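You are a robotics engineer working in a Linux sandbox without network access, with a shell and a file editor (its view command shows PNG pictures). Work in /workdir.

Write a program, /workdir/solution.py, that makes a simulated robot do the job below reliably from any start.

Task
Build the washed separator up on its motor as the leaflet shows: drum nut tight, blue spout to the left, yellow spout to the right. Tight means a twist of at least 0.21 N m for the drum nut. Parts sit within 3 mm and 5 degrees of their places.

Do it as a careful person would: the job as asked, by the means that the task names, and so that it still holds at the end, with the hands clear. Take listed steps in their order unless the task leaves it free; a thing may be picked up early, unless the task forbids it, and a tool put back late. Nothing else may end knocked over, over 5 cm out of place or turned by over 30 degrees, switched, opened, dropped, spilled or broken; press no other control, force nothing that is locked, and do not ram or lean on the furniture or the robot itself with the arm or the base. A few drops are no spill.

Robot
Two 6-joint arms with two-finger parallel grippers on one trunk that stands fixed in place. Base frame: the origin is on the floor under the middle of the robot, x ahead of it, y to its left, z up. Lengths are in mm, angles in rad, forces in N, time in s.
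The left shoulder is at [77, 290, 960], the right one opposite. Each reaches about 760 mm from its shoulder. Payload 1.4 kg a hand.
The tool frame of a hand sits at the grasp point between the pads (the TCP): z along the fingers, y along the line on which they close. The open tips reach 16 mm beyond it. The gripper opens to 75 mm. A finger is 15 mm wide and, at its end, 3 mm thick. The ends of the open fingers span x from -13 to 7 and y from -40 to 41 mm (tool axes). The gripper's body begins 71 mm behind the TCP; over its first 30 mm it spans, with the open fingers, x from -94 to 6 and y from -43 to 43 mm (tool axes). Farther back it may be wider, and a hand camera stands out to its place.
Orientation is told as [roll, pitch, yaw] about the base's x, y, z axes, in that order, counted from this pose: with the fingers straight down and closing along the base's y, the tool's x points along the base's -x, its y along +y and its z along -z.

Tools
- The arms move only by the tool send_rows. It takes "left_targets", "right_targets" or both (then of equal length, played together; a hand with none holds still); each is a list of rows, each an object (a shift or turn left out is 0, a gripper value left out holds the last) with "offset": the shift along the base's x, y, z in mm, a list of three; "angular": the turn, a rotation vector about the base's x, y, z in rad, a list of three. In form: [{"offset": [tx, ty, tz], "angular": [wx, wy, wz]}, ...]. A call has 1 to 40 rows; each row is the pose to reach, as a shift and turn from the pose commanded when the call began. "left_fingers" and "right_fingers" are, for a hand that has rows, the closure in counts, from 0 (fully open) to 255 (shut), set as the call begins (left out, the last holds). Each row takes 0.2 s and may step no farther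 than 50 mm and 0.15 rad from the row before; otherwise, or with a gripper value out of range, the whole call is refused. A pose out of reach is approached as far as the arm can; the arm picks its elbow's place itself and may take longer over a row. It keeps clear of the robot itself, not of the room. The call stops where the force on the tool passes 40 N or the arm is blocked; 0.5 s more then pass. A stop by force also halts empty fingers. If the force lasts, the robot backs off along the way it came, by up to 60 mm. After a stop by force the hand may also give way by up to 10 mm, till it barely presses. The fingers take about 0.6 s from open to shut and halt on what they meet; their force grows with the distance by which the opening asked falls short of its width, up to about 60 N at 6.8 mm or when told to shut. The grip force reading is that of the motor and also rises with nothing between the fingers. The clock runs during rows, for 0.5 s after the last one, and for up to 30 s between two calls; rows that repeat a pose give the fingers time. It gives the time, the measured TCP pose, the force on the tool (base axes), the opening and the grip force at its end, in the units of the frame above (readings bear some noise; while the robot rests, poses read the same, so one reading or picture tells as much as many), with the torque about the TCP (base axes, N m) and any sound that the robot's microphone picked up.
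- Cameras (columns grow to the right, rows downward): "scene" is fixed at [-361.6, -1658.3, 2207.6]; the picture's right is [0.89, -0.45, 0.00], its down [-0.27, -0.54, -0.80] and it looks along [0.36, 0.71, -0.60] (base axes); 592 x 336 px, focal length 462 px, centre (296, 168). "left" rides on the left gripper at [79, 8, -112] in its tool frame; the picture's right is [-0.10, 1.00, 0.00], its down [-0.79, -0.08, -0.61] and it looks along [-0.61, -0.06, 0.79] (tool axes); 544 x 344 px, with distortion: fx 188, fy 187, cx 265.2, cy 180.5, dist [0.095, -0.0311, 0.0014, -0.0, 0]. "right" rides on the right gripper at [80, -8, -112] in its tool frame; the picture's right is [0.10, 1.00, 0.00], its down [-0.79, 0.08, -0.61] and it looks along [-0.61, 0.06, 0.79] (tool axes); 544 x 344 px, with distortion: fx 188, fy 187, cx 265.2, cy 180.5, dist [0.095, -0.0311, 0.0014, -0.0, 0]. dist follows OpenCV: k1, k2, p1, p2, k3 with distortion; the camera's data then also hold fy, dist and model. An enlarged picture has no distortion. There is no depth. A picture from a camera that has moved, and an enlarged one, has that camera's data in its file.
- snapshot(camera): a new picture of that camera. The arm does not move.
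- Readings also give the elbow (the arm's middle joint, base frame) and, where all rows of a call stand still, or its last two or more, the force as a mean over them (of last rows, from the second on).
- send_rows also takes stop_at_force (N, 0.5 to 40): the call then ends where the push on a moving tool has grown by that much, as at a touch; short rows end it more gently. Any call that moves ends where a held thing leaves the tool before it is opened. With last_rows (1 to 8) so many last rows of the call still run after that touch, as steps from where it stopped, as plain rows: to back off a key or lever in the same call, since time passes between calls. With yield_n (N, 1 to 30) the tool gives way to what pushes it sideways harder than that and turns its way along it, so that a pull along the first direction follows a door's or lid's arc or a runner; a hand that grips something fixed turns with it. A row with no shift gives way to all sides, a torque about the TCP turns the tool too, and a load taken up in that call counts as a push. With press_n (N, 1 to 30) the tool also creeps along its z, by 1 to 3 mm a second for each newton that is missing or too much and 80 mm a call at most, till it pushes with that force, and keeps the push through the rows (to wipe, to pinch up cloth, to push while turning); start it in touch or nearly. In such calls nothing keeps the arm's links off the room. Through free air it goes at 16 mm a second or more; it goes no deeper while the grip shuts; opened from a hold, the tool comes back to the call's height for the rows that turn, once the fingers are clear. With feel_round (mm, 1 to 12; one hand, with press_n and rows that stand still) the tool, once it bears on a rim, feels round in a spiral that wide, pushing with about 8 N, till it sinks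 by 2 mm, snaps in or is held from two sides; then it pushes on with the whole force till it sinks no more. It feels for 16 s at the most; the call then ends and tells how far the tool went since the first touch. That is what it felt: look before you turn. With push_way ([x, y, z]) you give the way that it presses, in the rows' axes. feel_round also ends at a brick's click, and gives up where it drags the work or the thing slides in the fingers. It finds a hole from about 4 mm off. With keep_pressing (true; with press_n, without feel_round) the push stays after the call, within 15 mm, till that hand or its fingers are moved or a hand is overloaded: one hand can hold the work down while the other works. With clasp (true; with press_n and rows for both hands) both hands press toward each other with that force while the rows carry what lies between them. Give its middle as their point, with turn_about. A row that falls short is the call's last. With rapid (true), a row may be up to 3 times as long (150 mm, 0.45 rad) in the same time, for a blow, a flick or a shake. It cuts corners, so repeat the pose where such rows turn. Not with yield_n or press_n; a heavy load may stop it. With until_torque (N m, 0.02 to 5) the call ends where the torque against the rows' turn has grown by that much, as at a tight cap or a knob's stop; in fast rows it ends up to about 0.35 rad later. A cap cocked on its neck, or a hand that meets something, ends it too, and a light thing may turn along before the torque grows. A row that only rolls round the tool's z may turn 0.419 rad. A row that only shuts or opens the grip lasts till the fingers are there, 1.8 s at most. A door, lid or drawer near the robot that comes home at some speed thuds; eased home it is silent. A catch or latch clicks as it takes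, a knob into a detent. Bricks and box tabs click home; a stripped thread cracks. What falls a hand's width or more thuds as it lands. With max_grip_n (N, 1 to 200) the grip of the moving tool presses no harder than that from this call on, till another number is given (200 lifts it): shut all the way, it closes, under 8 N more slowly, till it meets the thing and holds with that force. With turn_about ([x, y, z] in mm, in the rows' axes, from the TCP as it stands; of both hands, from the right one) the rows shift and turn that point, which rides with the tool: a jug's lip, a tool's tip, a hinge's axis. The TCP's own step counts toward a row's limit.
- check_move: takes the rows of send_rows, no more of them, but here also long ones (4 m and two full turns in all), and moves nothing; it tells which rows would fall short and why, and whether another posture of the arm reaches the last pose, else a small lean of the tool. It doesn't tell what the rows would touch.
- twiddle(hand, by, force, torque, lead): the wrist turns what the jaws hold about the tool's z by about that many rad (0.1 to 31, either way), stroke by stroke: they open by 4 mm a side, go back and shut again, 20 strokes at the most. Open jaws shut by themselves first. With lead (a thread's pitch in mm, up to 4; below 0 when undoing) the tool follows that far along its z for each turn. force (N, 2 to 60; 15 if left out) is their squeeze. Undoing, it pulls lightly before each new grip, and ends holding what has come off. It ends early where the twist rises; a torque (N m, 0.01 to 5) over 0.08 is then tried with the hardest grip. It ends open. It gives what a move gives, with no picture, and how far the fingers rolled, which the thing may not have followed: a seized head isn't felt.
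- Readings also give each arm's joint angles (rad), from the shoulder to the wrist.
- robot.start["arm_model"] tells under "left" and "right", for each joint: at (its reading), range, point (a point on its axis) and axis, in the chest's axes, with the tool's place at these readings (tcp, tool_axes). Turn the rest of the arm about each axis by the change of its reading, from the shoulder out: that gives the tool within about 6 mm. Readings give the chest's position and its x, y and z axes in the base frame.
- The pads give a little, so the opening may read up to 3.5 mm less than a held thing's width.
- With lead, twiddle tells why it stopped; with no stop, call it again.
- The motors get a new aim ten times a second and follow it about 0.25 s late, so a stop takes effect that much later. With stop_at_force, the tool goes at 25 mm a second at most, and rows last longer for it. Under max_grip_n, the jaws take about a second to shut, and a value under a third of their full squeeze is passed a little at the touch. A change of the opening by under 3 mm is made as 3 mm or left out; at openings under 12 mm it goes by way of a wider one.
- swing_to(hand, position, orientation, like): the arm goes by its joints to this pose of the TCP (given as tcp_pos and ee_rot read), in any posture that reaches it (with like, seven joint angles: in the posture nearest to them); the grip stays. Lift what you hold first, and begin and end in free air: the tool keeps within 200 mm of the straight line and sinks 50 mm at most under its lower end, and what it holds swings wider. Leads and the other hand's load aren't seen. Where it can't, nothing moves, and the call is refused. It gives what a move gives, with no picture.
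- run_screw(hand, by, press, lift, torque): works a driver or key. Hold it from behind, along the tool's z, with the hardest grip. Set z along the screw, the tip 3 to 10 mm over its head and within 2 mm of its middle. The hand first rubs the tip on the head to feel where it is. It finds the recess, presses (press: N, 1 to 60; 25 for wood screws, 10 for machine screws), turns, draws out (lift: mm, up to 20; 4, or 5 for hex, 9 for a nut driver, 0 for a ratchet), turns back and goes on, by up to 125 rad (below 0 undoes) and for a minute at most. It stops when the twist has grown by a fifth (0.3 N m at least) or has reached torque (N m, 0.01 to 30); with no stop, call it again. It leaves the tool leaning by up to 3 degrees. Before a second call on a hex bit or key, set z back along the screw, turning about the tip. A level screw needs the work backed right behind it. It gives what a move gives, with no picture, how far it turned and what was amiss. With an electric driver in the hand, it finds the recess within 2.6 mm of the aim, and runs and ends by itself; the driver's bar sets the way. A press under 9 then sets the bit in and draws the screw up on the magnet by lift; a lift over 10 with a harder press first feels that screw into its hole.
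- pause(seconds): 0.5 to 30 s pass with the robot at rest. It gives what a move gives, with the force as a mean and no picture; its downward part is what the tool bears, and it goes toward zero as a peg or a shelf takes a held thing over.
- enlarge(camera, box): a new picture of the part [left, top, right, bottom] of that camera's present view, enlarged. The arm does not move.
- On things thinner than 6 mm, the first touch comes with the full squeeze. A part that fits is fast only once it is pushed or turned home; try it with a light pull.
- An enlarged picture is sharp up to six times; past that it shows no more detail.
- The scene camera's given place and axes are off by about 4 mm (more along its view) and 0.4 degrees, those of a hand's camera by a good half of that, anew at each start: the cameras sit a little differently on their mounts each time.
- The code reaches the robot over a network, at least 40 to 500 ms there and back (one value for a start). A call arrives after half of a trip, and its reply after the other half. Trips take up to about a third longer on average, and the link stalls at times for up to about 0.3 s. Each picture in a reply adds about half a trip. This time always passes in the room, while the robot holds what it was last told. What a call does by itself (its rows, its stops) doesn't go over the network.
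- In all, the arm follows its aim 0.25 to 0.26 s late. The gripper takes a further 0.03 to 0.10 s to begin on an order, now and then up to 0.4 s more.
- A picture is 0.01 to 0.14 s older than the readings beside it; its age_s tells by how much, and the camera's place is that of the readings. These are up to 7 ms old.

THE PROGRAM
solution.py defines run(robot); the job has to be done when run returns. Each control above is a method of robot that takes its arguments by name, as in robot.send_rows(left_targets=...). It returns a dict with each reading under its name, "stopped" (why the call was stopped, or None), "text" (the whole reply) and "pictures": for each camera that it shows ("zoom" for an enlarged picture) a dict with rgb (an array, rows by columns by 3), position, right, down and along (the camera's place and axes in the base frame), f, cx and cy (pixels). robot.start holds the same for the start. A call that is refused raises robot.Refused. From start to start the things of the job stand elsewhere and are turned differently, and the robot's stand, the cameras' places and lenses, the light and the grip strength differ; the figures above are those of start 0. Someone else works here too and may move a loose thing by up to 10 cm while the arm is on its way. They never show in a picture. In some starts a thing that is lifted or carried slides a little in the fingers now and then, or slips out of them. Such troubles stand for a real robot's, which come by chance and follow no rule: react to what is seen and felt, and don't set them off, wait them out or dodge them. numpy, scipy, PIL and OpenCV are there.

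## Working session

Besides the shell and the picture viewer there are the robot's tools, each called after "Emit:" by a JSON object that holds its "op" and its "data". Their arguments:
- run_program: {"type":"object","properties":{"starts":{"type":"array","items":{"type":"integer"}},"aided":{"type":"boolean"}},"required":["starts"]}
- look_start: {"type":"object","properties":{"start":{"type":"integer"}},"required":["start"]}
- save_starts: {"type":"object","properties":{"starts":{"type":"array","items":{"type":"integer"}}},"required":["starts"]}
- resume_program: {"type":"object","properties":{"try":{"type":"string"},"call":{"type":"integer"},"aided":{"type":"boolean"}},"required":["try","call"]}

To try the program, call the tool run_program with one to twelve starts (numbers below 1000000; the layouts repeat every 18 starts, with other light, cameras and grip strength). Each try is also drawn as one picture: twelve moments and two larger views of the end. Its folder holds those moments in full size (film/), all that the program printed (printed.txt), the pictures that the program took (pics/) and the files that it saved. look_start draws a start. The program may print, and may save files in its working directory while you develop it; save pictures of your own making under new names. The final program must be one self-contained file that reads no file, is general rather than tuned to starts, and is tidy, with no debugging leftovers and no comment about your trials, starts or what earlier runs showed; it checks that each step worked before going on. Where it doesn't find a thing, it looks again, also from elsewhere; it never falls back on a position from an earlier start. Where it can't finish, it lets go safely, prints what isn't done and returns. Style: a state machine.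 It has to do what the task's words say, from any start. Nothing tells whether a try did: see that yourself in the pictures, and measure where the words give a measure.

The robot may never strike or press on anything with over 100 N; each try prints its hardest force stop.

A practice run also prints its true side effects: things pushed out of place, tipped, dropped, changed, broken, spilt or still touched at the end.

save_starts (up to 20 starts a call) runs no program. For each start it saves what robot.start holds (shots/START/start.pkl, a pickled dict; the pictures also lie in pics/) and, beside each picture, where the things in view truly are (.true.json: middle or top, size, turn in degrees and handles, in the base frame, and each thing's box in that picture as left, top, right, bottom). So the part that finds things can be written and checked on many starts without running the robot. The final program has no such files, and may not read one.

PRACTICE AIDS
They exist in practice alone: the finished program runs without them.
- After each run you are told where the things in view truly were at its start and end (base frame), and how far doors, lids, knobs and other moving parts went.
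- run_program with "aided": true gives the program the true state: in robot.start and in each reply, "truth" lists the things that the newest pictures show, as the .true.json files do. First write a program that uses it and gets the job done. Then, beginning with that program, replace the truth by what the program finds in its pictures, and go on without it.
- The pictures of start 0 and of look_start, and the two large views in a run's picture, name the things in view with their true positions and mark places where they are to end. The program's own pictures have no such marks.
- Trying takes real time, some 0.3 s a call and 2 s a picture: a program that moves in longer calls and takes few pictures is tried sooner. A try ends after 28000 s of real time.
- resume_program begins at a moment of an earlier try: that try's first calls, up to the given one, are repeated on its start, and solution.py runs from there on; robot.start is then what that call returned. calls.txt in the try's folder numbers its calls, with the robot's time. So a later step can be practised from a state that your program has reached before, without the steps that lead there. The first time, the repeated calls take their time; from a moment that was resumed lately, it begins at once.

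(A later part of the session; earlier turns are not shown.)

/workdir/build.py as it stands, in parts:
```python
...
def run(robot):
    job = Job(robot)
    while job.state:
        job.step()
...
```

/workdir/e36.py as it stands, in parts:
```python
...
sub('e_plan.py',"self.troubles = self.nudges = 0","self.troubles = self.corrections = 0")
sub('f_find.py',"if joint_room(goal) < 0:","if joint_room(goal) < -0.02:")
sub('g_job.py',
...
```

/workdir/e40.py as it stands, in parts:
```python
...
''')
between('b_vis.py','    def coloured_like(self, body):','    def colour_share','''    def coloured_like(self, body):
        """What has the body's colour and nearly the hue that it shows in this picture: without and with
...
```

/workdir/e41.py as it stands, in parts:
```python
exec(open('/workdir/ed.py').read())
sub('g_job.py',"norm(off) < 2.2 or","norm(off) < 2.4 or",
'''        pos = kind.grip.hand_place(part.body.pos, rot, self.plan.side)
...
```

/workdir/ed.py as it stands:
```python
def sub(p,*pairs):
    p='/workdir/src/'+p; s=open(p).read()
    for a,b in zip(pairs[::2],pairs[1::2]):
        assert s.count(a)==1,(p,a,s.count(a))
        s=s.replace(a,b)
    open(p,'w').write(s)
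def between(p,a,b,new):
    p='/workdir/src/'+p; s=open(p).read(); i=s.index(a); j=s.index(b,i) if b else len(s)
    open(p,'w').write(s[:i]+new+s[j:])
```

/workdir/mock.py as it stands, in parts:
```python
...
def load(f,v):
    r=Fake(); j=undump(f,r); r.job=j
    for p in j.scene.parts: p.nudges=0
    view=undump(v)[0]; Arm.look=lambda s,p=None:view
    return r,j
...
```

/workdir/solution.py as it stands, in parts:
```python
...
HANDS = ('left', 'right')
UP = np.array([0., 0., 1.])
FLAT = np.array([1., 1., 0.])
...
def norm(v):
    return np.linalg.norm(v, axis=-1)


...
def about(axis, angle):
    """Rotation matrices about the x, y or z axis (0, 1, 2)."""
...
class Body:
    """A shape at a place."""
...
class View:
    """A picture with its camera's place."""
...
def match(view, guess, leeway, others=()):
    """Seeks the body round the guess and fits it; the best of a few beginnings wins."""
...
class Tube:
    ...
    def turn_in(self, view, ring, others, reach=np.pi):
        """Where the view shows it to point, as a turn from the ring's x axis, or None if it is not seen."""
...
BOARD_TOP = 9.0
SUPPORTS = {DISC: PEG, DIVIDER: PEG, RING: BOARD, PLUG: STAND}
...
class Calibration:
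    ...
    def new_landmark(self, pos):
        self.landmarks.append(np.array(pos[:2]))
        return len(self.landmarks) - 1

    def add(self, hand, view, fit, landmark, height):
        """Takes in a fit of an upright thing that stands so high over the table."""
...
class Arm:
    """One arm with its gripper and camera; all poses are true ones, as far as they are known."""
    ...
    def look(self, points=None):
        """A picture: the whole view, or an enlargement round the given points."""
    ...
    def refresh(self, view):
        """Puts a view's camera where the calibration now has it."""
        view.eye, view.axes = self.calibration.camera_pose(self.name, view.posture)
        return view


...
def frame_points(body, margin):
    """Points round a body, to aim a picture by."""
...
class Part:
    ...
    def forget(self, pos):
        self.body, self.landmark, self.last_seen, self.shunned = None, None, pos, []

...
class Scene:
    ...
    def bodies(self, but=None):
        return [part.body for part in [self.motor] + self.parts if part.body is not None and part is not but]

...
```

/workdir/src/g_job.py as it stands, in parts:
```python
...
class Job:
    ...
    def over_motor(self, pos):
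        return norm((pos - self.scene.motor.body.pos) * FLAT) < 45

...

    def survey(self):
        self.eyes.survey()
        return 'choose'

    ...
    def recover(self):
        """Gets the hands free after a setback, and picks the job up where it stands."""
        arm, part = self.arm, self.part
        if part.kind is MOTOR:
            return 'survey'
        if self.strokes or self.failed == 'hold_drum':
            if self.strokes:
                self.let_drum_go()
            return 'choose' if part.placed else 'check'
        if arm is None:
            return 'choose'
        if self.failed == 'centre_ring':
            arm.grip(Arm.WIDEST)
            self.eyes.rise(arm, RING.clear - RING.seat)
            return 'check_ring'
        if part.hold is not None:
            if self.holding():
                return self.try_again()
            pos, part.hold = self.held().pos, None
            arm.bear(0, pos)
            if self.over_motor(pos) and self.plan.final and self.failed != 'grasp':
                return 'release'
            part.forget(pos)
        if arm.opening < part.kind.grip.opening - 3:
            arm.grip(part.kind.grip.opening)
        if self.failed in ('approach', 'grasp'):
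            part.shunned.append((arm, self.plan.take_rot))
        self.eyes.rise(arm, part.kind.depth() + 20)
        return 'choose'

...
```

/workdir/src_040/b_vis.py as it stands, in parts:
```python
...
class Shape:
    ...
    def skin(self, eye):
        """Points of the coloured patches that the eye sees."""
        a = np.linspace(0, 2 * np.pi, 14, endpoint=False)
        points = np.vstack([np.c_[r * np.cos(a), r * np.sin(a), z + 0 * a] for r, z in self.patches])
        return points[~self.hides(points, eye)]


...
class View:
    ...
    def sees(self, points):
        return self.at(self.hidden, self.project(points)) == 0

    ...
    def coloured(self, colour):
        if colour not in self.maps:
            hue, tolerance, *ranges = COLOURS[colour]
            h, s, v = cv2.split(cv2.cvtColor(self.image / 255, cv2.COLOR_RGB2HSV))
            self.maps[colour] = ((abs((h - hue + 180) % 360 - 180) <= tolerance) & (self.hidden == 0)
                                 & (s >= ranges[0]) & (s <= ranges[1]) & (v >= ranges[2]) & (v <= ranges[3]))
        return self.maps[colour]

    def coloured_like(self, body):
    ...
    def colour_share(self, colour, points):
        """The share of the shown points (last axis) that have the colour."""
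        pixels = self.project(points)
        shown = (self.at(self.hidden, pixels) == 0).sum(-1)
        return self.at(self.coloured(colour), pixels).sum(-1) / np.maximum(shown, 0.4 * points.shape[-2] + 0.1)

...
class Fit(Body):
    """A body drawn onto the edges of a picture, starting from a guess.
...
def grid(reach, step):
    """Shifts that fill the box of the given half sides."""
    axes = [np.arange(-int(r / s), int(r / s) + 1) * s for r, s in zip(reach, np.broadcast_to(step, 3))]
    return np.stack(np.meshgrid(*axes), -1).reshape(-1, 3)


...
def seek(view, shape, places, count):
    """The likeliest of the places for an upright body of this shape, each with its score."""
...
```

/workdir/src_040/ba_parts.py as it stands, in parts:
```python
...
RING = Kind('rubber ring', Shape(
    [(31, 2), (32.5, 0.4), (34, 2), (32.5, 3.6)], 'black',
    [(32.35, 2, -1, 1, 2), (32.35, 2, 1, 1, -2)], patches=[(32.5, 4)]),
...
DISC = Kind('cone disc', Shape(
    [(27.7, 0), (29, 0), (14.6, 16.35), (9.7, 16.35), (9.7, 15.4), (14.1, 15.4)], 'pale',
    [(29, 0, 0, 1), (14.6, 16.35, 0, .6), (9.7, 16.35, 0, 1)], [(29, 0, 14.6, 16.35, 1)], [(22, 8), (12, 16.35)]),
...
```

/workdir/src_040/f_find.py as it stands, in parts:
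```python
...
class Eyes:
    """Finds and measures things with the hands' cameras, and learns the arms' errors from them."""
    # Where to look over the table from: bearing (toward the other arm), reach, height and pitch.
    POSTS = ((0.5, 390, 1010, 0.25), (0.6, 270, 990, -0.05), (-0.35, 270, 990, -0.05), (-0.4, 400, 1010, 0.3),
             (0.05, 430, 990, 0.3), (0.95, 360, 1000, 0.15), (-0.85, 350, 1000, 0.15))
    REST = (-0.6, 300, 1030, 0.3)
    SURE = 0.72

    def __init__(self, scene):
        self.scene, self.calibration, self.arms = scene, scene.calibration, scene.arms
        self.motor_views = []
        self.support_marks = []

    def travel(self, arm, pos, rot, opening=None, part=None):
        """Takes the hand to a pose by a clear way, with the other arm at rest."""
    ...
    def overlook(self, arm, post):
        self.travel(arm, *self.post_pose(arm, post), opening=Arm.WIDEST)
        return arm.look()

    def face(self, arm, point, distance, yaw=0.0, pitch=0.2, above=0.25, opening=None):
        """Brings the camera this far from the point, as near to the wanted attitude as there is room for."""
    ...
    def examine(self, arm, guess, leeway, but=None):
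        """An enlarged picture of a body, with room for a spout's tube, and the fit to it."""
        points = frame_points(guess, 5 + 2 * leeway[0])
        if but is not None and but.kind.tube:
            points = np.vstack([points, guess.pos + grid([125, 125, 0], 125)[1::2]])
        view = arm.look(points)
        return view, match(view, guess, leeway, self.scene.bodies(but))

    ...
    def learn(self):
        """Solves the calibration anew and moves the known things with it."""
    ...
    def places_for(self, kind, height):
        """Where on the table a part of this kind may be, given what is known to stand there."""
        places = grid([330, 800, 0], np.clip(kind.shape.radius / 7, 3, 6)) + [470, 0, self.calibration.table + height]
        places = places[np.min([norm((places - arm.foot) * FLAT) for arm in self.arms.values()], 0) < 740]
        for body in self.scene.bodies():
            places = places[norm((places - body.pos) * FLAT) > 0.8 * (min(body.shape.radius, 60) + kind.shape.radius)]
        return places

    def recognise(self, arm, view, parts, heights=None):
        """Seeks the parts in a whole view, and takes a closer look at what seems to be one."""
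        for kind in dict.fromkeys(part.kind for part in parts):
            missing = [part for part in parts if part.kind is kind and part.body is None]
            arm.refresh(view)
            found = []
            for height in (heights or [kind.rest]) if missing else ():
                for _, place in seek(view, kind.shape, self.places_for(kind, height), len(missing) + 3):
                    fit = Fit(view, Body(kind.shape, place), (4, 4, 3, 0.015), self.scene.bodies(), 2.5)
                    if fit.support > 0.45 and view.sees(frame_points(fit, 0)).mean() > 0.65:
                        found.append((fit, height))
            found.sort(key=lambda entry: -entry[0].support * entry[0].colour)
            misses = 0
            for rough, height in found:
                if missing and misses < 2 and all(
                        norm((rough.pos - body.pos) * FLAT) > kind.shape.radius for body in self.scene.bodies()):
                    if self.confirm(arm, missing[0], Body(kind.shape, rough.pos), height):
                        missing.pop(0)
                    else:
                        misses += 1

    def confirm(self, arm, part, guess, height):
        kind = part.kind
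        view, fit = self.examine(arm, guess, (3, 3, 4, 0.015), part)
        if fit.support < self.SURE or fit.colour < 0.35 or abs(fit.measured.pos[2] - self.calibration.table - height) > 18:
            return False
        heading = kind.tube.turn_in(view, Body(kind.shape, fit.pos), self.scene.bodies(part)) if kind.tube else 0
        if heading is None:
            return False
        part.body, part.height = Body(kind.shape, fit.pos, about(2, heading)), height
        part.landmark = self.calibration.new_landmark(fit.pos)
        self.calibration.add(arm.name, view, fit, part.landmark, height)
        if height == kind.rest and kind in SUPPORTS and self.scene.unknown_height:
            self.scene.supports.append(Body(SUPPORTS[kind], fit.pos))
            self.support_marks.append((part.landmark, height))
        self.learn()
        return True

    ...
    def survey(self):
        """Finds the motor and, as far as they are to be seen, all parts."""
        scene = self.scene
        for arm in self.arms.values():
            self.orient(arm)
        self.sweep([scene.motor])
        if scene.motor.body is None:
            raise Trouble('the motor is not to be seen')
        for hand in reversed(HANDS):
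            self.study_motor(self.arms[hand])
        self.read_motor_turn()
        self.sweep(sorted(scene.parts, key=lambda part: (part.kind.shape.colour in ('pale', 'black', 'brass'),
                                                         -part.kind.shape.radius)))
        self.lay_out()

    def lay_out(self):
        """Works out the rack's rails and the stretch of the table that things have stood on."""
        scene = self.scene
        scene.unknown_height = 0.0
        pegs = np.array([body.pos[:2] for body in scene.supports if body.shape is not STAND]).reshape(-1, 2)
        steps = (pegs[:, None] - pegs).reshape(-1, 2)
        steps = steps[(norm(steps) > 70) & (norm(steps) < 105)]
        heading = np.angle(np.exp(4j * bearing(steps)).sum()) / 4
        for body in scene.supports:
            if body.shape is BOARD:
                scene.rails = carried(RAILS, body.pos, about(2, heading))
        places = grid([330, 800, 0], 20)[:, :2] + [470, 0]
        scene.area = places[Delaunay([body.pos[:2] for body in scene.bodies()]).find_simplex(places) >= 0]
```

```bash
cd /workdir && sed -n 85,100p src/ba_parts.py; cat runs/040_start125/pics/043_zoom.json; cat > x1.py <<'EOF'
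import json, sys, numpy as np
from PIL import Image
import importlib.util
spec=importlib.util.spec_from_file_location('S',sys.argv[1] if len(sys.argv)>1 else 'solution.py'); S=importlib.util.module_from_spec(spec); spec.loader.exec_module(S)
def pic(f):
    d=json.load(open(f+'.json')); d['rgb']=np.array(Image.open(f+'.png').convert('RGB')); return d
def ray_pt(v,px,z):
    d=v.axes@np.r_[(np.array(px)-v.centre)/v.focal,1]; return v.eye+d*(z-v.eye[2])/d[2]
if __name__=='__main__':
    v=S.View(pic('runs/040_start125/pics/043_zoom'))
    for z in (740,749,758):
        g=S.Body(S.RING.shape, ray_pt(v,(272,190),z))
        f=S.match(v,g,(3,3,4,0.015)); print('ring',g.pos.round(),f.pos.round(1),round(f.support,2),round(f.colour,2),round(f.count),f.measured.pos.round(1))
    for name,px in (('174',(275,205)),('176',(280,160)),('182',(275,185))):
        v=S.View(pic('runs/040_start134/pics/%s_zoom'%name))
        for z in (740,749,758):
            g=S.Body(S.DISC.shape, ray_pt(v,px,z))
            f=S.match(v,g,(6,6,8,0.04)); print(name,g.pos.round(),f.pos.round(1),round(f.support,2),round(f.colour,2),round(f.count),f.measured.pos.round(1), np.degrees(f.rot[:2,2]).round(1))
EOF
python3 x1.py; sed -n 1,40p mock.py
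```

```text
     (7.4, 83), (5.9, 83), (5.9, 45), (0, 45)], 'pale',
    [(35, 17.5, 1, 1), (29.65, 17.5, 0, .3), (14.48, 33.7, 0, .7), (5.86, 83, -1, 1.5), (7.44, 83, 0, .7)],
    [(9, 34, 9, 80, 1)], [(32.3, 17.5), (21, 25), (11.8, 33.7)]),
    Grip(60, 18, 10, 60), rest=0, clear=116, mouth=100, seat=87.5)
RING = Kind('rubber ring', Shape(
    [(31, 2), (32.5, 0.4), (34, 2), (32.5, 3.6)], 'black',
    [(32.35, 2, -1, 1, 2), (32.35, 2, 1, 1, -2)], patches=[(32.5, 4)]),
    Grip(2, 4, 5, 12, (-1.5, -12), 32.5), rest=20, clear=180, mouth=125, seat=105, drop=12, loose=0.95)
DISC = Kind('cone disc', Shape(
    [(27.7, 0), (29, 0), (14.6, 16.35), (9.7, 16.35), (9.7, 15.4), (14.1, 15.4)], 'pale',
    [(29, 0, 0, 1), (14.6, 16.35, 0, .6), (9.7, 16.35, 0, 1)], [(29, 0, 14.6, 16.35, 1)], [(22, 8), (12, 16.35)]),
    Grip(0.3, 58, 6, 20, (-1, -10.7)), rest=20, clear=179, mouth=155, seat=107, drop=17, lift=32, short=0.6)
DIVIDER = Kind('dividing disc', Shape(
    [(27.7, 0), (29, 0), (14.6, 16.35), (13.5, 16.35), (13.5, 26.7), (9.65, 26.7), (9.65, 15.4), (14.1, 15.4)], 'red',
    [(29, 0, 0, 1), (13.47, 26.7, 0, 1), (9.62, 26.7, 0, 1), (13.47, 16.3, 0, .5)], [(29, 0, 14.6, 16.35, 1)],
    [(22, 8), (11.6, 26.7)]),
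{"position": [313.4, -170.7, 1099.9], "right": [-0.576, 0.8175, -0.0101], "down": [0.4837, 0.3508, 0.8019], "along": [0.659, 0.457, -0.5974], "f": 1074.3, "cx": 926.1, "cy": 751.2, "age_s": 0.078}ring [ 583. -250.  740.] [ 575.4 -236.7  751.7] 0.99 1.0 310 [ 575.3 -236.7  751.8]
ring [ 576. -248.  749.] [ 577.9 -240.6  751.2] 0.31 0.5 311 [ 578.1 -240.7  751. ]
ring [ 570. -246.  758.] [ 572.8 -239.9  757.6] 0.31 0.5 316 [ 572.9 -240.   757.5]
174 [ 567. -110.  740.] [ 567.6 -111.   742.6] 0.84 0.78 261 [ 567.6 -111.   742.6] [ 2.4 -2.9]
174 [ 556. -105.  749.] [ 567.6 -111.   742.6] 0.84 0.78 261 [ 567.6 -111.   742.6] [ 2.5 -3. ]
174 [545. -99. 758.] [ 559.3 -109.   749.3] 0.32 0.87 272 [ 559.4 -109.   749.3] [ 2.9 -0.7]
176 [ 570. -110.  740.] [ 570.7 -110.8  742.6] 0.55 0.81 353 [ 570.7 -110.8  742.6] [ 1.3 -2.5]
176 [ 554. -102.  749.] [ 570.4 -109.1  744.2] 0.45 0.81 356 [ 570.4 -109.2  744.2] [-1.2 -2.7]
176 [537. -94. 758.] [ 528.4 -100.6  763.2] 0.39 0.8 301 [ 528.4 -100.6  763.2] [ 5.5 -3.5]
182 [584. -98. 740.] [ 570.7 -104.6  761.8] 0.95 0.82 246 [ 570.7 -104.6  761.8] [-2.2 -3.3]
182 [ 577. -101.  749.] [ 570.7 -104.6  761.8] 0.95 0.82 246 [ 570.7 -104.6  761.8] [-2.2 -3.3]
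182 [ 571. -104.  758.] [ 570.7 -104.6  761.8] 0.95 0.82 246 [ 570.7 -104.6  761.8] [-2.2 -3.3]
exec(open('/workdir/lib.py').read())
sol.log=lambda *a: print(*a)
class Fake:
    class Refused(Exception): pass
    truth=None
    def __init__(s): s.n=0; s.stop=None
    def send_rows(s,**k):
        s.n+=1; r={'stopped':None,'text':''}
        for h,a in s.job.arms.items():
            pos,rot,_,_=chain(a.commanded); op=a.opening
            if h+'_targets' in k:
                rows=k[h+'_targets']
                prev=np.zeros(3)
                for x in rows: assert norm(np.array(x['offset'])-prev)<50; prev=np.array(x['offset'])
                t=rows[-1]
                if 'until_torque' in k and s.stop: t=rows[min(s.stop.pop(0),len(rows)-1)]; r['stopped']='the torque grew' if t is not rows[-1] else None
                pos=pos+t['offset']; rot=turn(t['angular'])@rot
                if h+'_fingers' in k: op=max(75*(1-k[h+'_fingers']/255),s.w)
            r.update({h+'_tcp_pos':pos+a.foot,h+'_ee_rot':Rotation.from_matrix(rot).as_euler('xyz'),h+'_opening':op,h+'_contact_force':[0,0,0],h+'_moment':[0,0,0]})
        return r
def load(f,v):
    r=Fake(); j=undump(f,r); r.job=j
    for p in j.scene.parts: p.nudges=0
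    view=undump(v)[0]; Arm.look=lambda s,p=None:view
    return r,j
if __name__=='__main__':
    r,j=load(glob.glob('runs/033_start30/s/*_check_ring.pkl')[0],'runs/033_start30/v/0143.pkl'); r.w=69; j.state='check_ring'
    for _ in range(4): j.step(); print(j.state,r.n)
    r,j=load(sorted(glob.glob('runs/033_start24/s/*_turn_nut_nut.pkl'))[-4],'runs/033_start24/v/0442.pkl'); r.w=30.2
    j.twist,j.stops=0.42,0; r.stop=[8,99,12,11,2]
    while j.state=='turn_nut': j.step(); print(j.state,r.n)
```

```bash
cd /workdir && grep -n "def look" -A42 src/d_arm.py; grep -n "def place" -A14 src/c_cal.py; cat > x2.py <<'EOF'
exec(open('x1.py').read().split("if __name__")[0])
import glob,cv2
R=S.RING.shape
for n in ('040','138','141','152','155','164','166','180','182','191'):
    p=pic('runs/040_start125/pics/%s_right'%n); v=S.View(p)
    out=[]
    for z in (735,750,765):
        places=S.grid([60,60,0],4.857)+[568,-247,z]
        places=places[v.sees(places)]
        if not len(places): continue
        sk=R.skin(np.array([300,0,300.]))
        share=v.colour_share('black',places[:,None]+sk)
        r=S.seek(v,R,places,1)
        if r:
            f=S.Fit(v,S.Body(R,r[0][1]),(4,4,3,0.015),(),2.5)
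            out.append((z,round(share.max(),2),round(r[0][0],2),r[0][1].round().tolist(),round(f.support,2),round(f.colour,2)))
        else: out.append((z,round(share.max(),2)))
    print(n,out)
EOF
python3 x2.py
```

```text
142:    def look(self, points=None):
143-        """A picture: the whole view, or an enlargement round the given points."""
144-        if points is not None:
145-            pixels = View(self.lens, *self.calibration.camera_pose(self.name, self.posture)).project(points)
146-        for _ in range(3):
147-            if points is None:
148-                picture = self.robot.snapshot(camera=self.name)['pictures'][self.name]
149-            else:
150-                picture = enlarge(self.robot, self.name, pixels, self.lens['rgb'].shape)
151-            eye, axes = camera_place(picture)
152-            mount_eye, mount_axes = self.calibration.mounts[self.name]
153-            rot = axes @ mount_axes.T
154-            before = self.pose()[0]
155-            self.set_posture(self.read_joints(eye - rot @ mount_eye, rot))
156-            if norm(self.pose()[0] - before) < 1.5:
157-                break
158-        view = View(picture, *self.calibration.camera_pose(self.name, self.posture))
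159-        view.posture, view.hand = self.posture, self.name
160-        pos, rot = self.pose()
161-        solids = [np.array(PALM)] + mirrored(FINGER_TIP, self.opening) + mirrored(FINGER_ROOT, self.opening)
162-        view.hide([pos + solid @ rot.T for solid in solids], int(view.focal[0] / 110) + 1)
163-        return view
164-
165-    def refresh(self, view):
166-        """Puts a view's camera where the calibration now has it."""
167-        view.eye, view.axes = self.calibration.camera_pose(self.name, view.posture)
168-        return view
169-
170-
171-def sight_fingers(arm):
172-    """Finds the open fingertips against something pale, to learn how the camera sits on the hand."""
173-    pos, rot = arm.pose()
174-    tips = np.array([point for point, in mirrored([FINGER_POINT], arm.opening)])
175-    view = arm.look(pos + (tips[:, None] + grid([9, 9, 9], 9)).reshape(-1, 3) @ rot.T)
176-    pos, rot = arm.pose()
177-    grey = np.log(view.image.mean(2) + 20)
178-    shifts = grid([3.5, 3.5, 0], 0.1)[:, :2] / view.pixel_size(pos)
179-    found = []
180-    for tip, solid in zip(tips, mirrored(FINGER_TIP, arm.opening)):
181-        corners = cv2.convexHull(view.project(pos + solid @ rot.T).astype(np.float32))[:, 0]
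182-        point = view.project(pos + rot @ tip)
183-        sides = np.roll(corners, -1, 0) - corners
184-        line = np.vstack([corner + np.arange(0, 1, 1.5 / norm(side))[:, None] * side
65:    def place(self, landmark, height):
66-        return np.r_[self.landmarks[landmark], self.table + height]
67-
68-    def misfits(self, hand, scaled, sightings, places):
69-        """Weighted misfits of the sightings for each row of scaled errors, and their slopes by place."""
70-        q, slack, axes_then, offset, axis, whiten = sightings
71-        eye, axes = self.camera_pose(hand, Posture(q, slack), (USUAL + SPREAD * scaled)[:, None])
72-        back = axes_then @ inverse(axes)
73-        miss = np.concatenate([apply(back, places - eye) - offset, np.cross(axis, back[..., 2])[..., :2]], -1)
74-        return apply(whiten, miss), whiten[..., :3] @ back[0]
75-
76-    def side_misfits(self, hand, scaled):
77-        """Misfits of the fingertips' images, and of a TCP that is read nearly right at work."""
78-        errors = USUAL + SPREAD * scaled
79-        rows = [(self.hand_pose(hand, self.home, errors)[0] - self.feet[hand] - self.WORK_POSE) / 2.5]
040 [(735, np.float64(0.64), np.float64(0.11), [592.0, -247.0, 735.0], np.float64(0.38), np.float64(0.21)), (750, np.float64(0.79), np.float64(0.1), [583.0, -242.0, 750.0], np.float64(0.87), np.float64(0.36)), (765, np.float64(0.71), np.float64(0.18), [626.0, -194.0, 765.0], np.float64(0.31), np.float64(0.57))]
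138 [(735, np.float64(0.64), np.float64(0.07), [597.0, -252.0, 735.0], np.float64(0.42), np.float64(0.36)), (750, np.float64(0.79), np.float64(0.09), [529.0, -305.0, 750.0], np.float64(0.27), np.float64(0.55)), (765, np.float64(0.8), np.float64(0.17), [568.0, -237.0, 765.0], np.float64(0.66), np.float64(0.29))]
141 [(735, np.float64(0.64), np.float64(0.09), [592.0, -247.0, 735.0], np.float64(0.28), np.float64(0.29)), (750, np.float64(0.64), np.float64(0.16), [626.0, -232.0, 750.0], np.float64(0.33), np.float64(0.5)), (765, np.float64(0.64), np.float64(0.13), [607.0, -228.0, 765.0], np.float64(0.25), np.float64(0.43))]
152 [(735, np.float64(0.79)), (750, np.float64(0.79)), (765, np.float64(0.79))]
155 [(735, np.float64(0.79), np.float64(0.13), [587.0, -271.0, 735.0], np.float64(0.36), np.float64(0.5)), (750, np.float64(0.86), np.float64(0.18), [568.0, -252.0, 750.0], np.float64(0.82), np.float64(0.29)), (765, np.float64(0.79), np.float64(0.17), [612.0, -189.0, 765.0], np.float64(0.21), np.float64(0.71))]
164 [(735, np.float64(0.64), np.float64(0.08), [602.0, -257.0, 735.0], np.float64(0.3), np.float64(0.29)), (750, np.float64(0.79), np.float64(0.09), [583.0, -262.0, 750.0], np.float64(0.33), np.float64(0.36)), (765, np.float64(0.79), np.float64(0.13), [626.0, -213.0, 765.0], np.float64(0.27), np.float64(0.79))]
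166 [(735, np.float64(0.57)), (750, np.float64(0.75), np.float64(0.15), [626.0, -189.0, 750.0], np.float64(0.27), np.float64(0.62)), (765, np.float64(0.71), np.float64(0.19), [612.0, -189.0, 765.0], np.float64(0.23), np.float64(0.71))]
180 [(735, np.float64(0.57), np.float64(0.08), [597.0, -252.0, 735.0], np.float64(0.42), np.float64(0.36)), (750, np.float64(0.71), np.float64(0.09), [587.0, -247.0, 750.0], np.float64(0.34), np.float64(0.36)), (765, np.float64(0.71), np.float64(0.17), [626.0, -189.0, 765.0], np.float64(0.26), np.float64(0.71))]
182 [(735, np.float64(0.71), np.float64(0.1), [592.0, -247.0, 735.0], np.float64(0.31), np.float64(0.36)), (750, np.float64(0.71), np.float64(0.15), [626.0, -228.0, 750.0], np.float64(0.31), np.float64(0.57)), (765, np.float64(0.71), np.float64(0.13), [607.0, -228.0, 765.0], np.float64(0.29), np.float64(0.5))]
191 [(735, np.float64(0.79)), (750, np.float64(0.79)), (765, np.float64(0.79))]
```

```bash
cd /workdir && cp -r src src_040b 2>/dev/null; cat > e42.py <<'EOF'
exec(open('/workdir/ed.py').read())
sub('b_vis.py', """            h, s, v = cv2.split(cv2.cvtColor(self.image / 255, cv2.COLOR_RGB2HSV))
            self.maps""", """            h, s, v = cv2.split(cv2.cvtColor(self.image / 255, cv2.COLOR_RGB2HSV))
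            if colour == 'black' and self.distortion is not None:
                # In a whole view a thin black thing blurs into its ground, and is only darker than that.
                v = v * (v > 0.62 * cv2.morphologyEx(v, cv2.MORPH_CLOSE, np.ones((7, 7), np.uint8)))
            self.maps""")
sub('f_find.py', """    REST = (-0.6, 300, 1030, 0.3)
""", """    POST_SHIFTS = np.array([(0, 0, 0, 0), (0.2, 30, -45, 0), (-0.2, 0, -45, 0)])
    REST = (-0.6, 300, 1030, 0.3)
""")
between('f_find.py', "    def recognise(self", "    def survey(self", '''    def recognise(self, arm, view, parts, anywhere=False):
        """Seeks the parts in a whole view, and takes a closer look at what seems to be one.
        anywhere: they need not be at the height at which such a part is kept."""
        for kind in dict.fromkeys(part.kind for part in parts):
            missing = [part for part in parts if part.kind is kind and part.body is None]
            heights = list(dict.fromkeys([kind.rest] + anywhere * [0, BOARD_TOP]))
            arm.refresh(view)
            found = []
            for height in heights if missing else ():
                for _, place in seek(view, kind.shape, self.places_for(kind, height), len(missing) + 3):
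                    fit = Fit(view, Body(kind.shape, place), (4, 4, 3, 0.015), self.scene.bodies(), 2.5)
                    if fit.support > 0.45 and view.sees(frame_points(fit, 0)).mean() > 0.65:
                        found.append(fit)
            found.sort(key=lambda fit: -fit.support * fit.colour)
            misses = 0
            for rough in found:
                if missing and misses < 2 + anywhere and all(
                        norm((rough.pos - body.pos) * FLAT) > kind.shape.radius for body in self.scene.bodies()):
                    if self.confirm(arm, missing[0], Body(kind.shape, rough.pos), heights):
                        missing.pop(0)
                    else:
                        misses += 1

    def height_of(self, part, pos, heights):
        """Which of the heights a part has that is measured there. The one at which it is kept is favoured
        over its support, and for a part not seen before; else the table's top is."""
        kept = part.last_seen is None or any(body.shape is SUPPORTS.get(part.kind) and norm((body.pos - pos) * FLAT) < 15
                                             for body in self.scene.supports)
        return min(heights, key=lambda height: abs(pos[2] - self.calibration.table - height)
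                   - 6 * (height == kept * part.kind.rest))

    def confirm(self, arm, part, guess, heights):
        kind = part.kind
        view, fit = self.examine(arm, guess, (3, 3, 4, 0.015), part)
        if fit.support < self.SURE and len(heights) > 1:
            fit = match(view, guess, (6, 6, 8, 0.015), self.scene.bodies(part))
        height = self.height_of(part, fit.measured.pos, heights)
        if fit.support < self.SURE or fit.colour < 0.35 or abs(fit.measured.pos[2] - self.calibration.table - height) > 18:
            return False
        heading = kind.tube.turn_in(view, Body(kind.shape, fit.pos), self.scene.bodies(part)) if kind.tube else 0
        if heading is None:
            return False
        part.body, part.height = Body(kind.shape, fit.pos, about(2, heading)), height
        part.landmark = self.calibration.new_landmark(fit.pos)
        self.calibration.add(arm.name, view, fit, part.landmark, height)
        if height == kind.rest and kind in SUPPORTS and part.last_seen is None:
            self.scene.supports.append(Body(SUPPORTS[kind], fit.pos))
            self.support_marks.append((part.landmark, height))
        self.learn()
        return True

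    def sweep(self, parts, anywhere=False, shift=0):
        """Looks over the table from one post after another till the parts are found."""
        for posts in (self.POSTS[:2], self.POSTS[2:4], self.POSTS[4:]):
            for hand, post in itertools.product(reversed(HANDS), posts):
                if any(part.body is None for part in parts):
                    try:
                        view = self.overlook(self.arms[hand], np.add(post, shift))
                    except Trouble:
                        continue
                    self.recognise(self.arms[hand], view, parts, anywhere)

    def search(self, part):
        """Looks for a part round the place where it was last, then all over the table, each time from other posts."""
        if part.last_seen is not None:
            point = part.last_seen * FLAT + self.calibration.table * UP
            arm = min(self.arms.values(), key=lambda arm: norm(point - arm.foot))
            for yaw in (0, 0.6, -0.6):
                if part.body is None:
                    self.face(arm, point, 320, yaw, 0.1, 0.3, Arm.WIDEST)
                    self.recognise(arm, arm.look(), [part], True)
        self.sweep([part], True, self.POST_SHIFTS[part.troubles % len(self.POST_SHIFTS)])
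        self.lay_rails()

''')
between('f_find.py', "        self.lay_out()", "        pegs = np.array(", '''        self.lay_rails()
        scene.unknown_height = 0.0
        places = grid([330, 800, 0], 20)[:, :2] + [470, 0]
        scene.area = places[Delaunay([body.pos[:2] for body in scene.bodies()]).find_simplex(places) >= 0]

    def lay_rails(self):
        """Works out from the rack's pegs which way the rails under the ring run."""
        scene = self.scene
''')
sub('f_find.py', """about(2, heading))
        places = grid([330, 800, 0], 20)[:, :2] + [470, 0]
        scene.area = places[Delaunay([body.pos[:2] for body in scene.bodies()]).find_simplex(places) >= 0]""", "about(2, heading))")
sub('f_find.py', '"""Finds the motor and, as far as they are to be seen, all parts."""', '"""Finds the motor and, as far as they are to be seen, all parts and the stretch of the table that they stand on."""')
sub('g_job.py', """        if arm is None:
            return 'choose'
""", """        if arm is None:
            if self.failed == 'choose' and part.body is not None and not self.over_motor(part.body.pos):
                part.forget(part.body.pos)
            return 'choose'
""")
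EOF
cat ed.py; python3 e42.py && python3 build.py && diff final_040.py solution.py | head -220
```

```text
def sub(p,*pairs):
    p='/workdir/src/'+p; s=open(p).read()
    for a,b in zip(pairs[::2],pairs[1::2]):
        assert s.count(a)==1,(p,a,s.count(a))
        s=s.replace(a,b)
    open(p,'w').write(s)
def between(p,a,b,new):
    p='/workdir/src/'+p; s=open(p).read(); i=s.index(a); j=s.index(b,i) if b else len(s)
    open(p,'w').write(s[:i]+new+s[j:])
2321 lines; longest 126
356a357,359
>             if colour == 'black' and self.distortion is not None:
>                 # In a whole view a thin black thing blurs into its ground, and is only darker than that.
>                 v = v * (v > 0.62 * cv2.morphologyEx(v, cv2.MORPH_CLOSE, np.ones((7, 7), np.uint8)))
1463a1467
>     POST_SHIFTS = np.array([(0, 0, 0, 0), (0.2, 30, -45, 0), (-0.2, 0, -45, 0)])
1633,1634c1637,1639
<     def recognise(self, arm, view, parts, heights=None):
<         """Seeks the parts in a whole view, and takes a closer look at what seems to be one."""
---
>     def recognise(self, arm, view, parts, anywhere=False):
>         """Seeks the parts in a whole view, and takes a closer look at what seems to be one.
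>         anywhere: they need not be at the height at which such a part is kept."""
1636a1642
>             heights = list(dict.fromkeys([kind.rest] + anywhere * [0, BOARD_TOP]))
1639c1645
<             for height in (heights or [kind.rest]) if missing else ():
---
>             for height in heights if missing else ():
1643,1644c1649,1650
<                         found.append((fit, height))
<             found.sort(key=lambda entry: -entry[0].support * entry[0].colour)
---
>                         found.append(fit)
>             found.sort(key=lambda fit: -fit.support * fit.colour)
1646,1647c1652,1653
<             for rough, height in found:
<                 if missing and misses < 2 and all(
---
>             for rough in found:
>                 if missing and misses < 2 + anywhere and all(
1649c1655
<                     if self.confirm(arm, missing[0], Body(kind.shape, rough.pos), height):
---
>                     if self.confirm(arm, missing[0], Body(kind.shape, rough.pos), heights):
1654c1660,1668
<     def confirm(self, arm, part, guess, height):
---
>     def height_of(self, part, pos, heights):
>         """Which of the heights a part has that is measured there. The one at which it is kept is favoured
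>         over its support, and for a part not seen before; else the table's top is."""
>         kept = part.last_seen is None or any(body.shape is SUPPORTS.get(part.kind) and norm((body.pos - pos) * FLAT) < 15
>                                              for body in self.scene.supports)
>         return min(heights, key=lambda height: abs(pos[2] - self.calibration.table - height)
>                    - 6 * (height == kept * part.kind.rest))
> 
>     def confirm(self, arm, part, guess, heights):
1656a1671,1673
>         if fit.support < self.SURE and len(heights) > 1:
>             fit = match(view, guess, (6, 6, 8, 0.015), self.scene.bodies(part))
>         height = self.height_of(part, fit.measured.pos, heights)
1665c1682
<         if height == kind.rest and kind in SUPPORTS and self.scene.unknown_height:
---
>         if height == kind.rest and kind in SUPPORTS and part.last_seen is None:
1671c1688
<     def sweep(self, parts, heights=None):
---
>     def sweep(self, parts, anywhere=False, shift=0):
1674,1677c1691,1697
<             for hand in reversed(HANDS):
<                 for post in posts:
<                     if any(part.body is None for part in parts):
<                         self.recognise(self.arms[hand], self.overlook(self.arms[hand], post), parts, heights)
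---
>             for hand, post in itertools.product(reversed(HANDS), posts):
>                 if any(part.body is None for part in parts):
>                     try:
>                         view = self.overlook(self.arms[hand], np.add(post, shift))
>                     except Trouble:
>                         continue
>                     self.recognise(self.arms[hand], view, parts, anywhere)
1680,1681c1700
<         """Looks for a part round the place where it was last, then all over the table."""
<         heights = list(dict.fromkeys([0, part.kind.rest, BOARD_TOP]))
---
>         """Looks for a part round the place where it was last, then all over the table, each time from other posts."""
1688,1689c1707,1709
<                     self.recognise(arm, arm.look(), [part], heights)
<         self.sweep([part], heights)
---
>                     self.recognise(arm, arm.look(), [part], True)
>         self.sweep([part], True, self.POST_SHIFTS[part.troubles % len(self.POST_SHIFTS)])
>         self.lay_rails()
1692c1712
<         """Finds the motor and, as far as they are to be seen, all parts."""
---
>         """Finds the motor and, as far as they are to be seen, all parts and the stretch of the table that they stand on."""
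1704c1724,1727
<         self.lay_out()
---
>         self.lay_rails()
>         scene.unknown_height = 0.0
>         places = grid([330, 800, 0], 20)[:, :2] + [470, 0]
>         scene.area = places[Delaunay([body.pos[:2] for body in scene.bodies()]).find_simplex(places) >= 0]
1706,1707c1729,1730
<     def lay_out(self):
<         """Works out the rack's rails and the stretch of the table that things have stood on."""
---
>     def lay_rails(self):
>         """Works out from the rack's pegs which way the rails under the ring run."""
1709d1731
<         scene.unknown_height = 0.0
1717,1718d1738
<         places = grid([330, 800, 0], 20)[:, :2] + [470, 0]
<         scene.area = places[Delaunay([body.pos[:2] for body in scene.bodies()]).find_simplex(places) >= 0]
2211a2232,2233
>             if self.failed == 'choose' and part.body is not None and not self.over_motor(part.body.pos):
>                 part.forget(part.body.pos)
```

```bash
cd /workdir && grep -n "class Trouble" -A3 src/*.py; grep -n "out of reach\|no clear way" src/*.py; cat > x3.py <<'EOF'
import sys,glob,re,json,numpy as np,importlib.util
from PIL import Image
from multiprocessing import Pool
def mod(f):
    spec=importlib.util.spec_from_file_location('S',f); S=importlib.util.module_from_spec(spec); spec.loader.exec_module(S); return S
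A,B=mod('final_040.py'),mod('solution.py')
def pic(f):
    d=json.load(open(f+'.json')); d['rgb']=np.array(Image.open(f+'.png').convert('RGB')); return d
T={124:(570,-274),125:(568,-247),126:(607,-365),127:(555,-309),128:(570,-333),129:(590,-349),130:(591,-606),131:(521,-214),132:(596,-327),133:(565,-309),134:(557,-294),135:(618,-507)}
def job(a):
    st,f=a; p=pic(f); out=[]
    for S in (A,B):
        v=S.View(p); R=S.RING.shape; found=[]
        if not v.sees(np.array([[*T[st],750.]]))[0]: return None
        for z in (738,750,762):
            places=S.grid([330,500,0],4.857)+[470,-250,z]
            fs=[S.Fit(v,S.Body(R,pl),(4,4,3,0.015),(),2.5) for _,pl in S.seek(v,R,places,4)]
            fs=sorted([f for f in fs if f.support>0.45],key=lambda f:-f.support*f.colour)
            k=[(i,round(float(f.support),2),round(float(f.colour),2)) for i,f in enumerate(fs) if S.norm(f.pos[:2]-T[st])<35]
            found.append((k[0] if k else None,len(fs)))
        out.append(found)
    return st,f[-9:],out
jobs=[(st,f[:-4]) for st in T for f in sorted(glob.glob('runs/040_start%d/pics/*_right.png'%st))[1:(12 if st==125 else 4)]]
with Pool(8) as P:
    for r in P.map(job,jobs):
        if r: print(r[0],r[1],'old',r[2][0],'| new',r[2][1])
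EOF
time python3 x3.py
```

```text
src/a_geo.py:19:class Trouble(Exception):
src/a_geo.py-20-    """A step did not work."""
src/a_geo.py-21-
src/a_geo.py-22-
src/a_geo.py:111:    """The elbow-up joint angles for a pose; a pose out of reach gives a stretched elbow."""
src/d_arm.py:10:    FELL_SHORT = ('out of reach', "the robot's body")
src/d_arm.py:94:            raise Trouble('a pose is out of reach')
src/e_plan.py:205:        raise Trouble('there is no clear way')
src/f_find.py:28:            raise Trouble('a pose is out of reach')
124 009_right old [((0, 0.91, 0.86), 1), ((0, 0.95, 0.79), 2), ((0, 1.0, 0.79), 1)] | new [((0, 0.91, 0.93), 1), ((0, 0.95, 0.86), 2), ((0, 1.0, 0.86), 1)]
124 012_right old [((0, 0.91, 0.86), 1), ((0, 0.93, 0.86), 1), ((0, 0.96, 0.79), 1)] | new [((0, 0.91, 0.86), 1), ((0, 0.93, 0.86), 1), ((0, 0.96, 0.79), 1)]
124 016_right old [(None, 1), ((1, 1.0, 0.36), 2), (None, 0)] | new [((0, 0.91, 0.5), 2), ((0, 1.0, 0.71), 2), ((0, 0.96, 0.5), 1)]
125 009_right old [(None, 0), (None, 0), (None, 0)] | new [(None, 0), (None, 0), (None, 0)]
125 013_right old [(None, 0), (None, 0), (None, 0)] | new [(None, 0), (None, 0), (None, 0)]
125 040_right old [(None, 0), (None, 0), (None, 1)] | new [(None, 0), (None, 0), ((0, 0.71, 0.43), 2)]
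125 058_right old [(None, 0), (None, 0), (None, 0)] | new [(None, 0), (None, 0), (None, 0)]
125 083_right old [(None, 0), (None, 0), (None, 1)] | new [(None, 0), (None, 0), (None, 1)]
125 087_right old [(None, 0), (None, 0), (None, 0)] | new [((0, 0.76, 0.36), 1), (None, 0), (None, 0)]
125 098_right old [(None, 0), (None, 0), (None, 0)] | new [(None, 0), ((0, 0.86, 0.57), 1), ((0, 0.76, 0.43), 1)]
125 138_right old [(None, 0), (None, 0), (None, 0)] | new [((0, 0.79, 0.29), 1), ((0, 0.86, 0.43), 1), ((0, 0.74, 0.36), 1)]
125 141_right old [(None, 0), (None, 0), (None, 0)] | new [(None, 0), (None, 0), (None, 0)]
126 007_right old [((0, 0.91, 0.86), 1), ((0, 0.9, 0.86), 1), ((0, 0.55, 0.79), 1)] | new [((0, 0.91, 0.86), 1), ((0, 0.9, 0.86), 1), ((0, 0.55, 0.79), 1)]
126 011_right old [((0, 0.93, 0.93), 1), ((0, 0.91, 0.93), 1), ((1, 0.54, 0.71), 2)] | new [((0, 0.93, 0.93), 1), ((0, 0.91, 0.93), 1), ((1, 0.54, 0.71), 2)]
126 013_right old [(None, 0), ((0, 0.75, 0.71), 2), ((0, 0.55, 0.57), 1)] | new [((0, 0.87, 0.86), 1), ((0, 0.73, 0.79), 2), ((0, 0.55, 0.71), 1)]
127 007_right old [((0, 0.98, 0.93), 2), ((0, 0.97, 0.93), 2), ((0, 0.69, 0.57), 1)] | new [((0, 0.98, 1.0), 2), ((0, 0.97, 1.0), 2), ((0, 0.7, 0.64), 1)]
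127 011_right old [((0, 0.97, 1.0), 1), ((0, 0.98, 0.86), 2), ((0, 0.63, 0.64), 2)] | new [((0, 0.97, 1.0), 1), ((0, 0.98, 0.93), 2), ((0, 0.63, 0.71), 2)]
127 015_right old [((0, 1.0, 0.86), 1), ((0, 0.75, 0.71), 2), ((0, 0.59, 0.64), 1)] | new [((0, 1.0, 0.93), 1), ((0, 0.75, 0.86), 2), ((0, 0.59, 0.71), 1)]
128 007_right old [((0, 0.84, 0.93), 2), ((0, 0.91, 0.86), 3), ((1, 0.7, 0.71), 2)] | new [((0, 0.84, 0.93), 2), ((0, 0.91, 0.86), 3), ((1, 0.7, 0.71), 2)]
128 011_right old [((0, 0.8, 1.0), 2), ((0, 0.89, 0.86), 3), ((0, 0.66, 0.71), 2)] | new [((0, 0.8, 1.0), 2), ((0, 0.89, 0.86), 3), ((0, 0.66, 0.71), 2)]
128 014_right old [((0, 0.91, 1.0), 1), ((0, 0.88, 0.93), 1), (None, 1)] | new [((0, 0.91, 1.0), 1), ((0, 0.88, 0.93), 1), ((0, 0.72, 0.79), 2)]
129 007_right old [((0, 0.98, 0.93), 2), ((0, 0.98, 1.0), 1), ((0, 0.62, 0.86), 1)] | new [((0, 0.98, 0.93), 2), ((0, 0.98, 1.0), 1), ((0, 0.62, 0.86), 1)]
129 011_right old [((0, 0.93, 0.93), 2), ((0, 0.95, 0.93), 1), ((0, 0.69, 0.86), 1)] | new [((0, 0.93, 0.93), 2), ((0, 0.95, 0.93), 1), ((0, 0.75, 0.79), 1)]
129 013_right old [((0, 0.95, 1.0), 1), ((0, 0.96, 0.93), 2), ((0, 0.7, 0.86), 2)] | new [((0, 0.95, 1.0), 1), ((0, 0.96, 0.93), 2), ((0, 0.7, 0.93), 2)]
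131 013_right old [((0, 0.95, 0.79), 1), ((0, 0.93, 0.64), 2), ((0, 0.71, 0.64), 1)] | new [((0, 0.95, 0.86), 1), ((0, 0.93, 0.71), 2), ((0, 0.71, 0.64), 1)]
131 017_right old [((0, 0.95, 1.0), 1), ((0, 0.95, 0.93), 1), ((0, 0.68, 0.57), 1)] | new [((0, 0.95, 1.0), 1), ((0, 0.95, 0.93), 1), ((0, 0.66, 0.71), 1)]
131 043_right old [((0, 0.95, 0.93), 1), ((0, 0.97, 0.86), 1), ((0, 0.64, 0.71), 2)] | new [((0, 0.95, 1.0), 1), ((0, 0.97, 0.93), 1), ((0, 0.64, 0.71), 2)]
132 012_right old [((0, 0.81, 0.5), 1), ((0, 0.83, 0.64), 1), (None, 0)] | new [((0, 0.81, 0.64), 1), ((0, 0.78, 0.79), 1), (None, 0)]
132 015_right old [(None, 0), ((0, 0.8, 0.79), 1), ((0, 0.66, 0.5), 1)] | new [((0, 0.78, 0.79), 1), ((0, 0.8, 0.93), 1), ((0, 0.66, 0.57), 1)]
132 018_right old [((0, 0.76, 0.43), 1), ((0, 0.77, 0.5), 1), (None, 0)] | new [((0, 0.76, 0.71), 1), ((0, 0.77, 0.79), 1), ((0, 0.71, 0.71), 1)]
133 009_right old [((0, 0.92, 0.93), 1), ((0, 0.62, 0.86), 1), ((1, 0.6, 0.5), 2)] | new [((0, 0.92, 0.93), 1), ((0, 0.62, 0.86), 1), ((1, 0.6, 0.5), 2)]
133 012_right old [((0, 0.84, 0.93), 1), ((0, 0.61, 0.79), 1), ((0, 0.57, 0.79), 1)] | new [((0, 0.84, 0.93), 1), ((0, 0.61, 0.86), 1), ((0, 0.57, 0.86), 1)]
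133 014_right old [((0, 0.72, 0.64), 1), (None, 0), ((0, 0.53, 0.79), 1)] | new [((0, 0.72, 0.79), 1), ((0, 0.55, 0.64), 1), ((0, 0.53, 0.79), 1)]
134 009_right old [((0, 0.91, 0.71), 1), ((0, 0.96, 0.79), 1), ((0, 0.77, 0.5), 1)] | new [((0, 0.91, 0.86), 1), ((0, 0.96, 0.86), 1), ((0, 0.77, 0.57), 1)]
134 012_right old [((0, 0.95, 0.86), 1), ((0, 0.96, 0.86), 1), ((0, 0.71, 0.71), 1)] | new [((0, 0.91, 0.86), 1), ((0, 0.96, 0.86), 1), ((0, 0.76, 0.64), 1)]
134 016_right old [((0, 0.9, 0.64), 1), ((0, 0.96, 0.57), 1), ((0, 0.77, 0.64), 1)] | new [((0, 0.9, 0.93), 1), ((0, 0.96, 0.79), 1), ((0, 0.77, 0.64), 1)]
real	0m15.798s
user	0m28.453s
sys	0m2.232s
```

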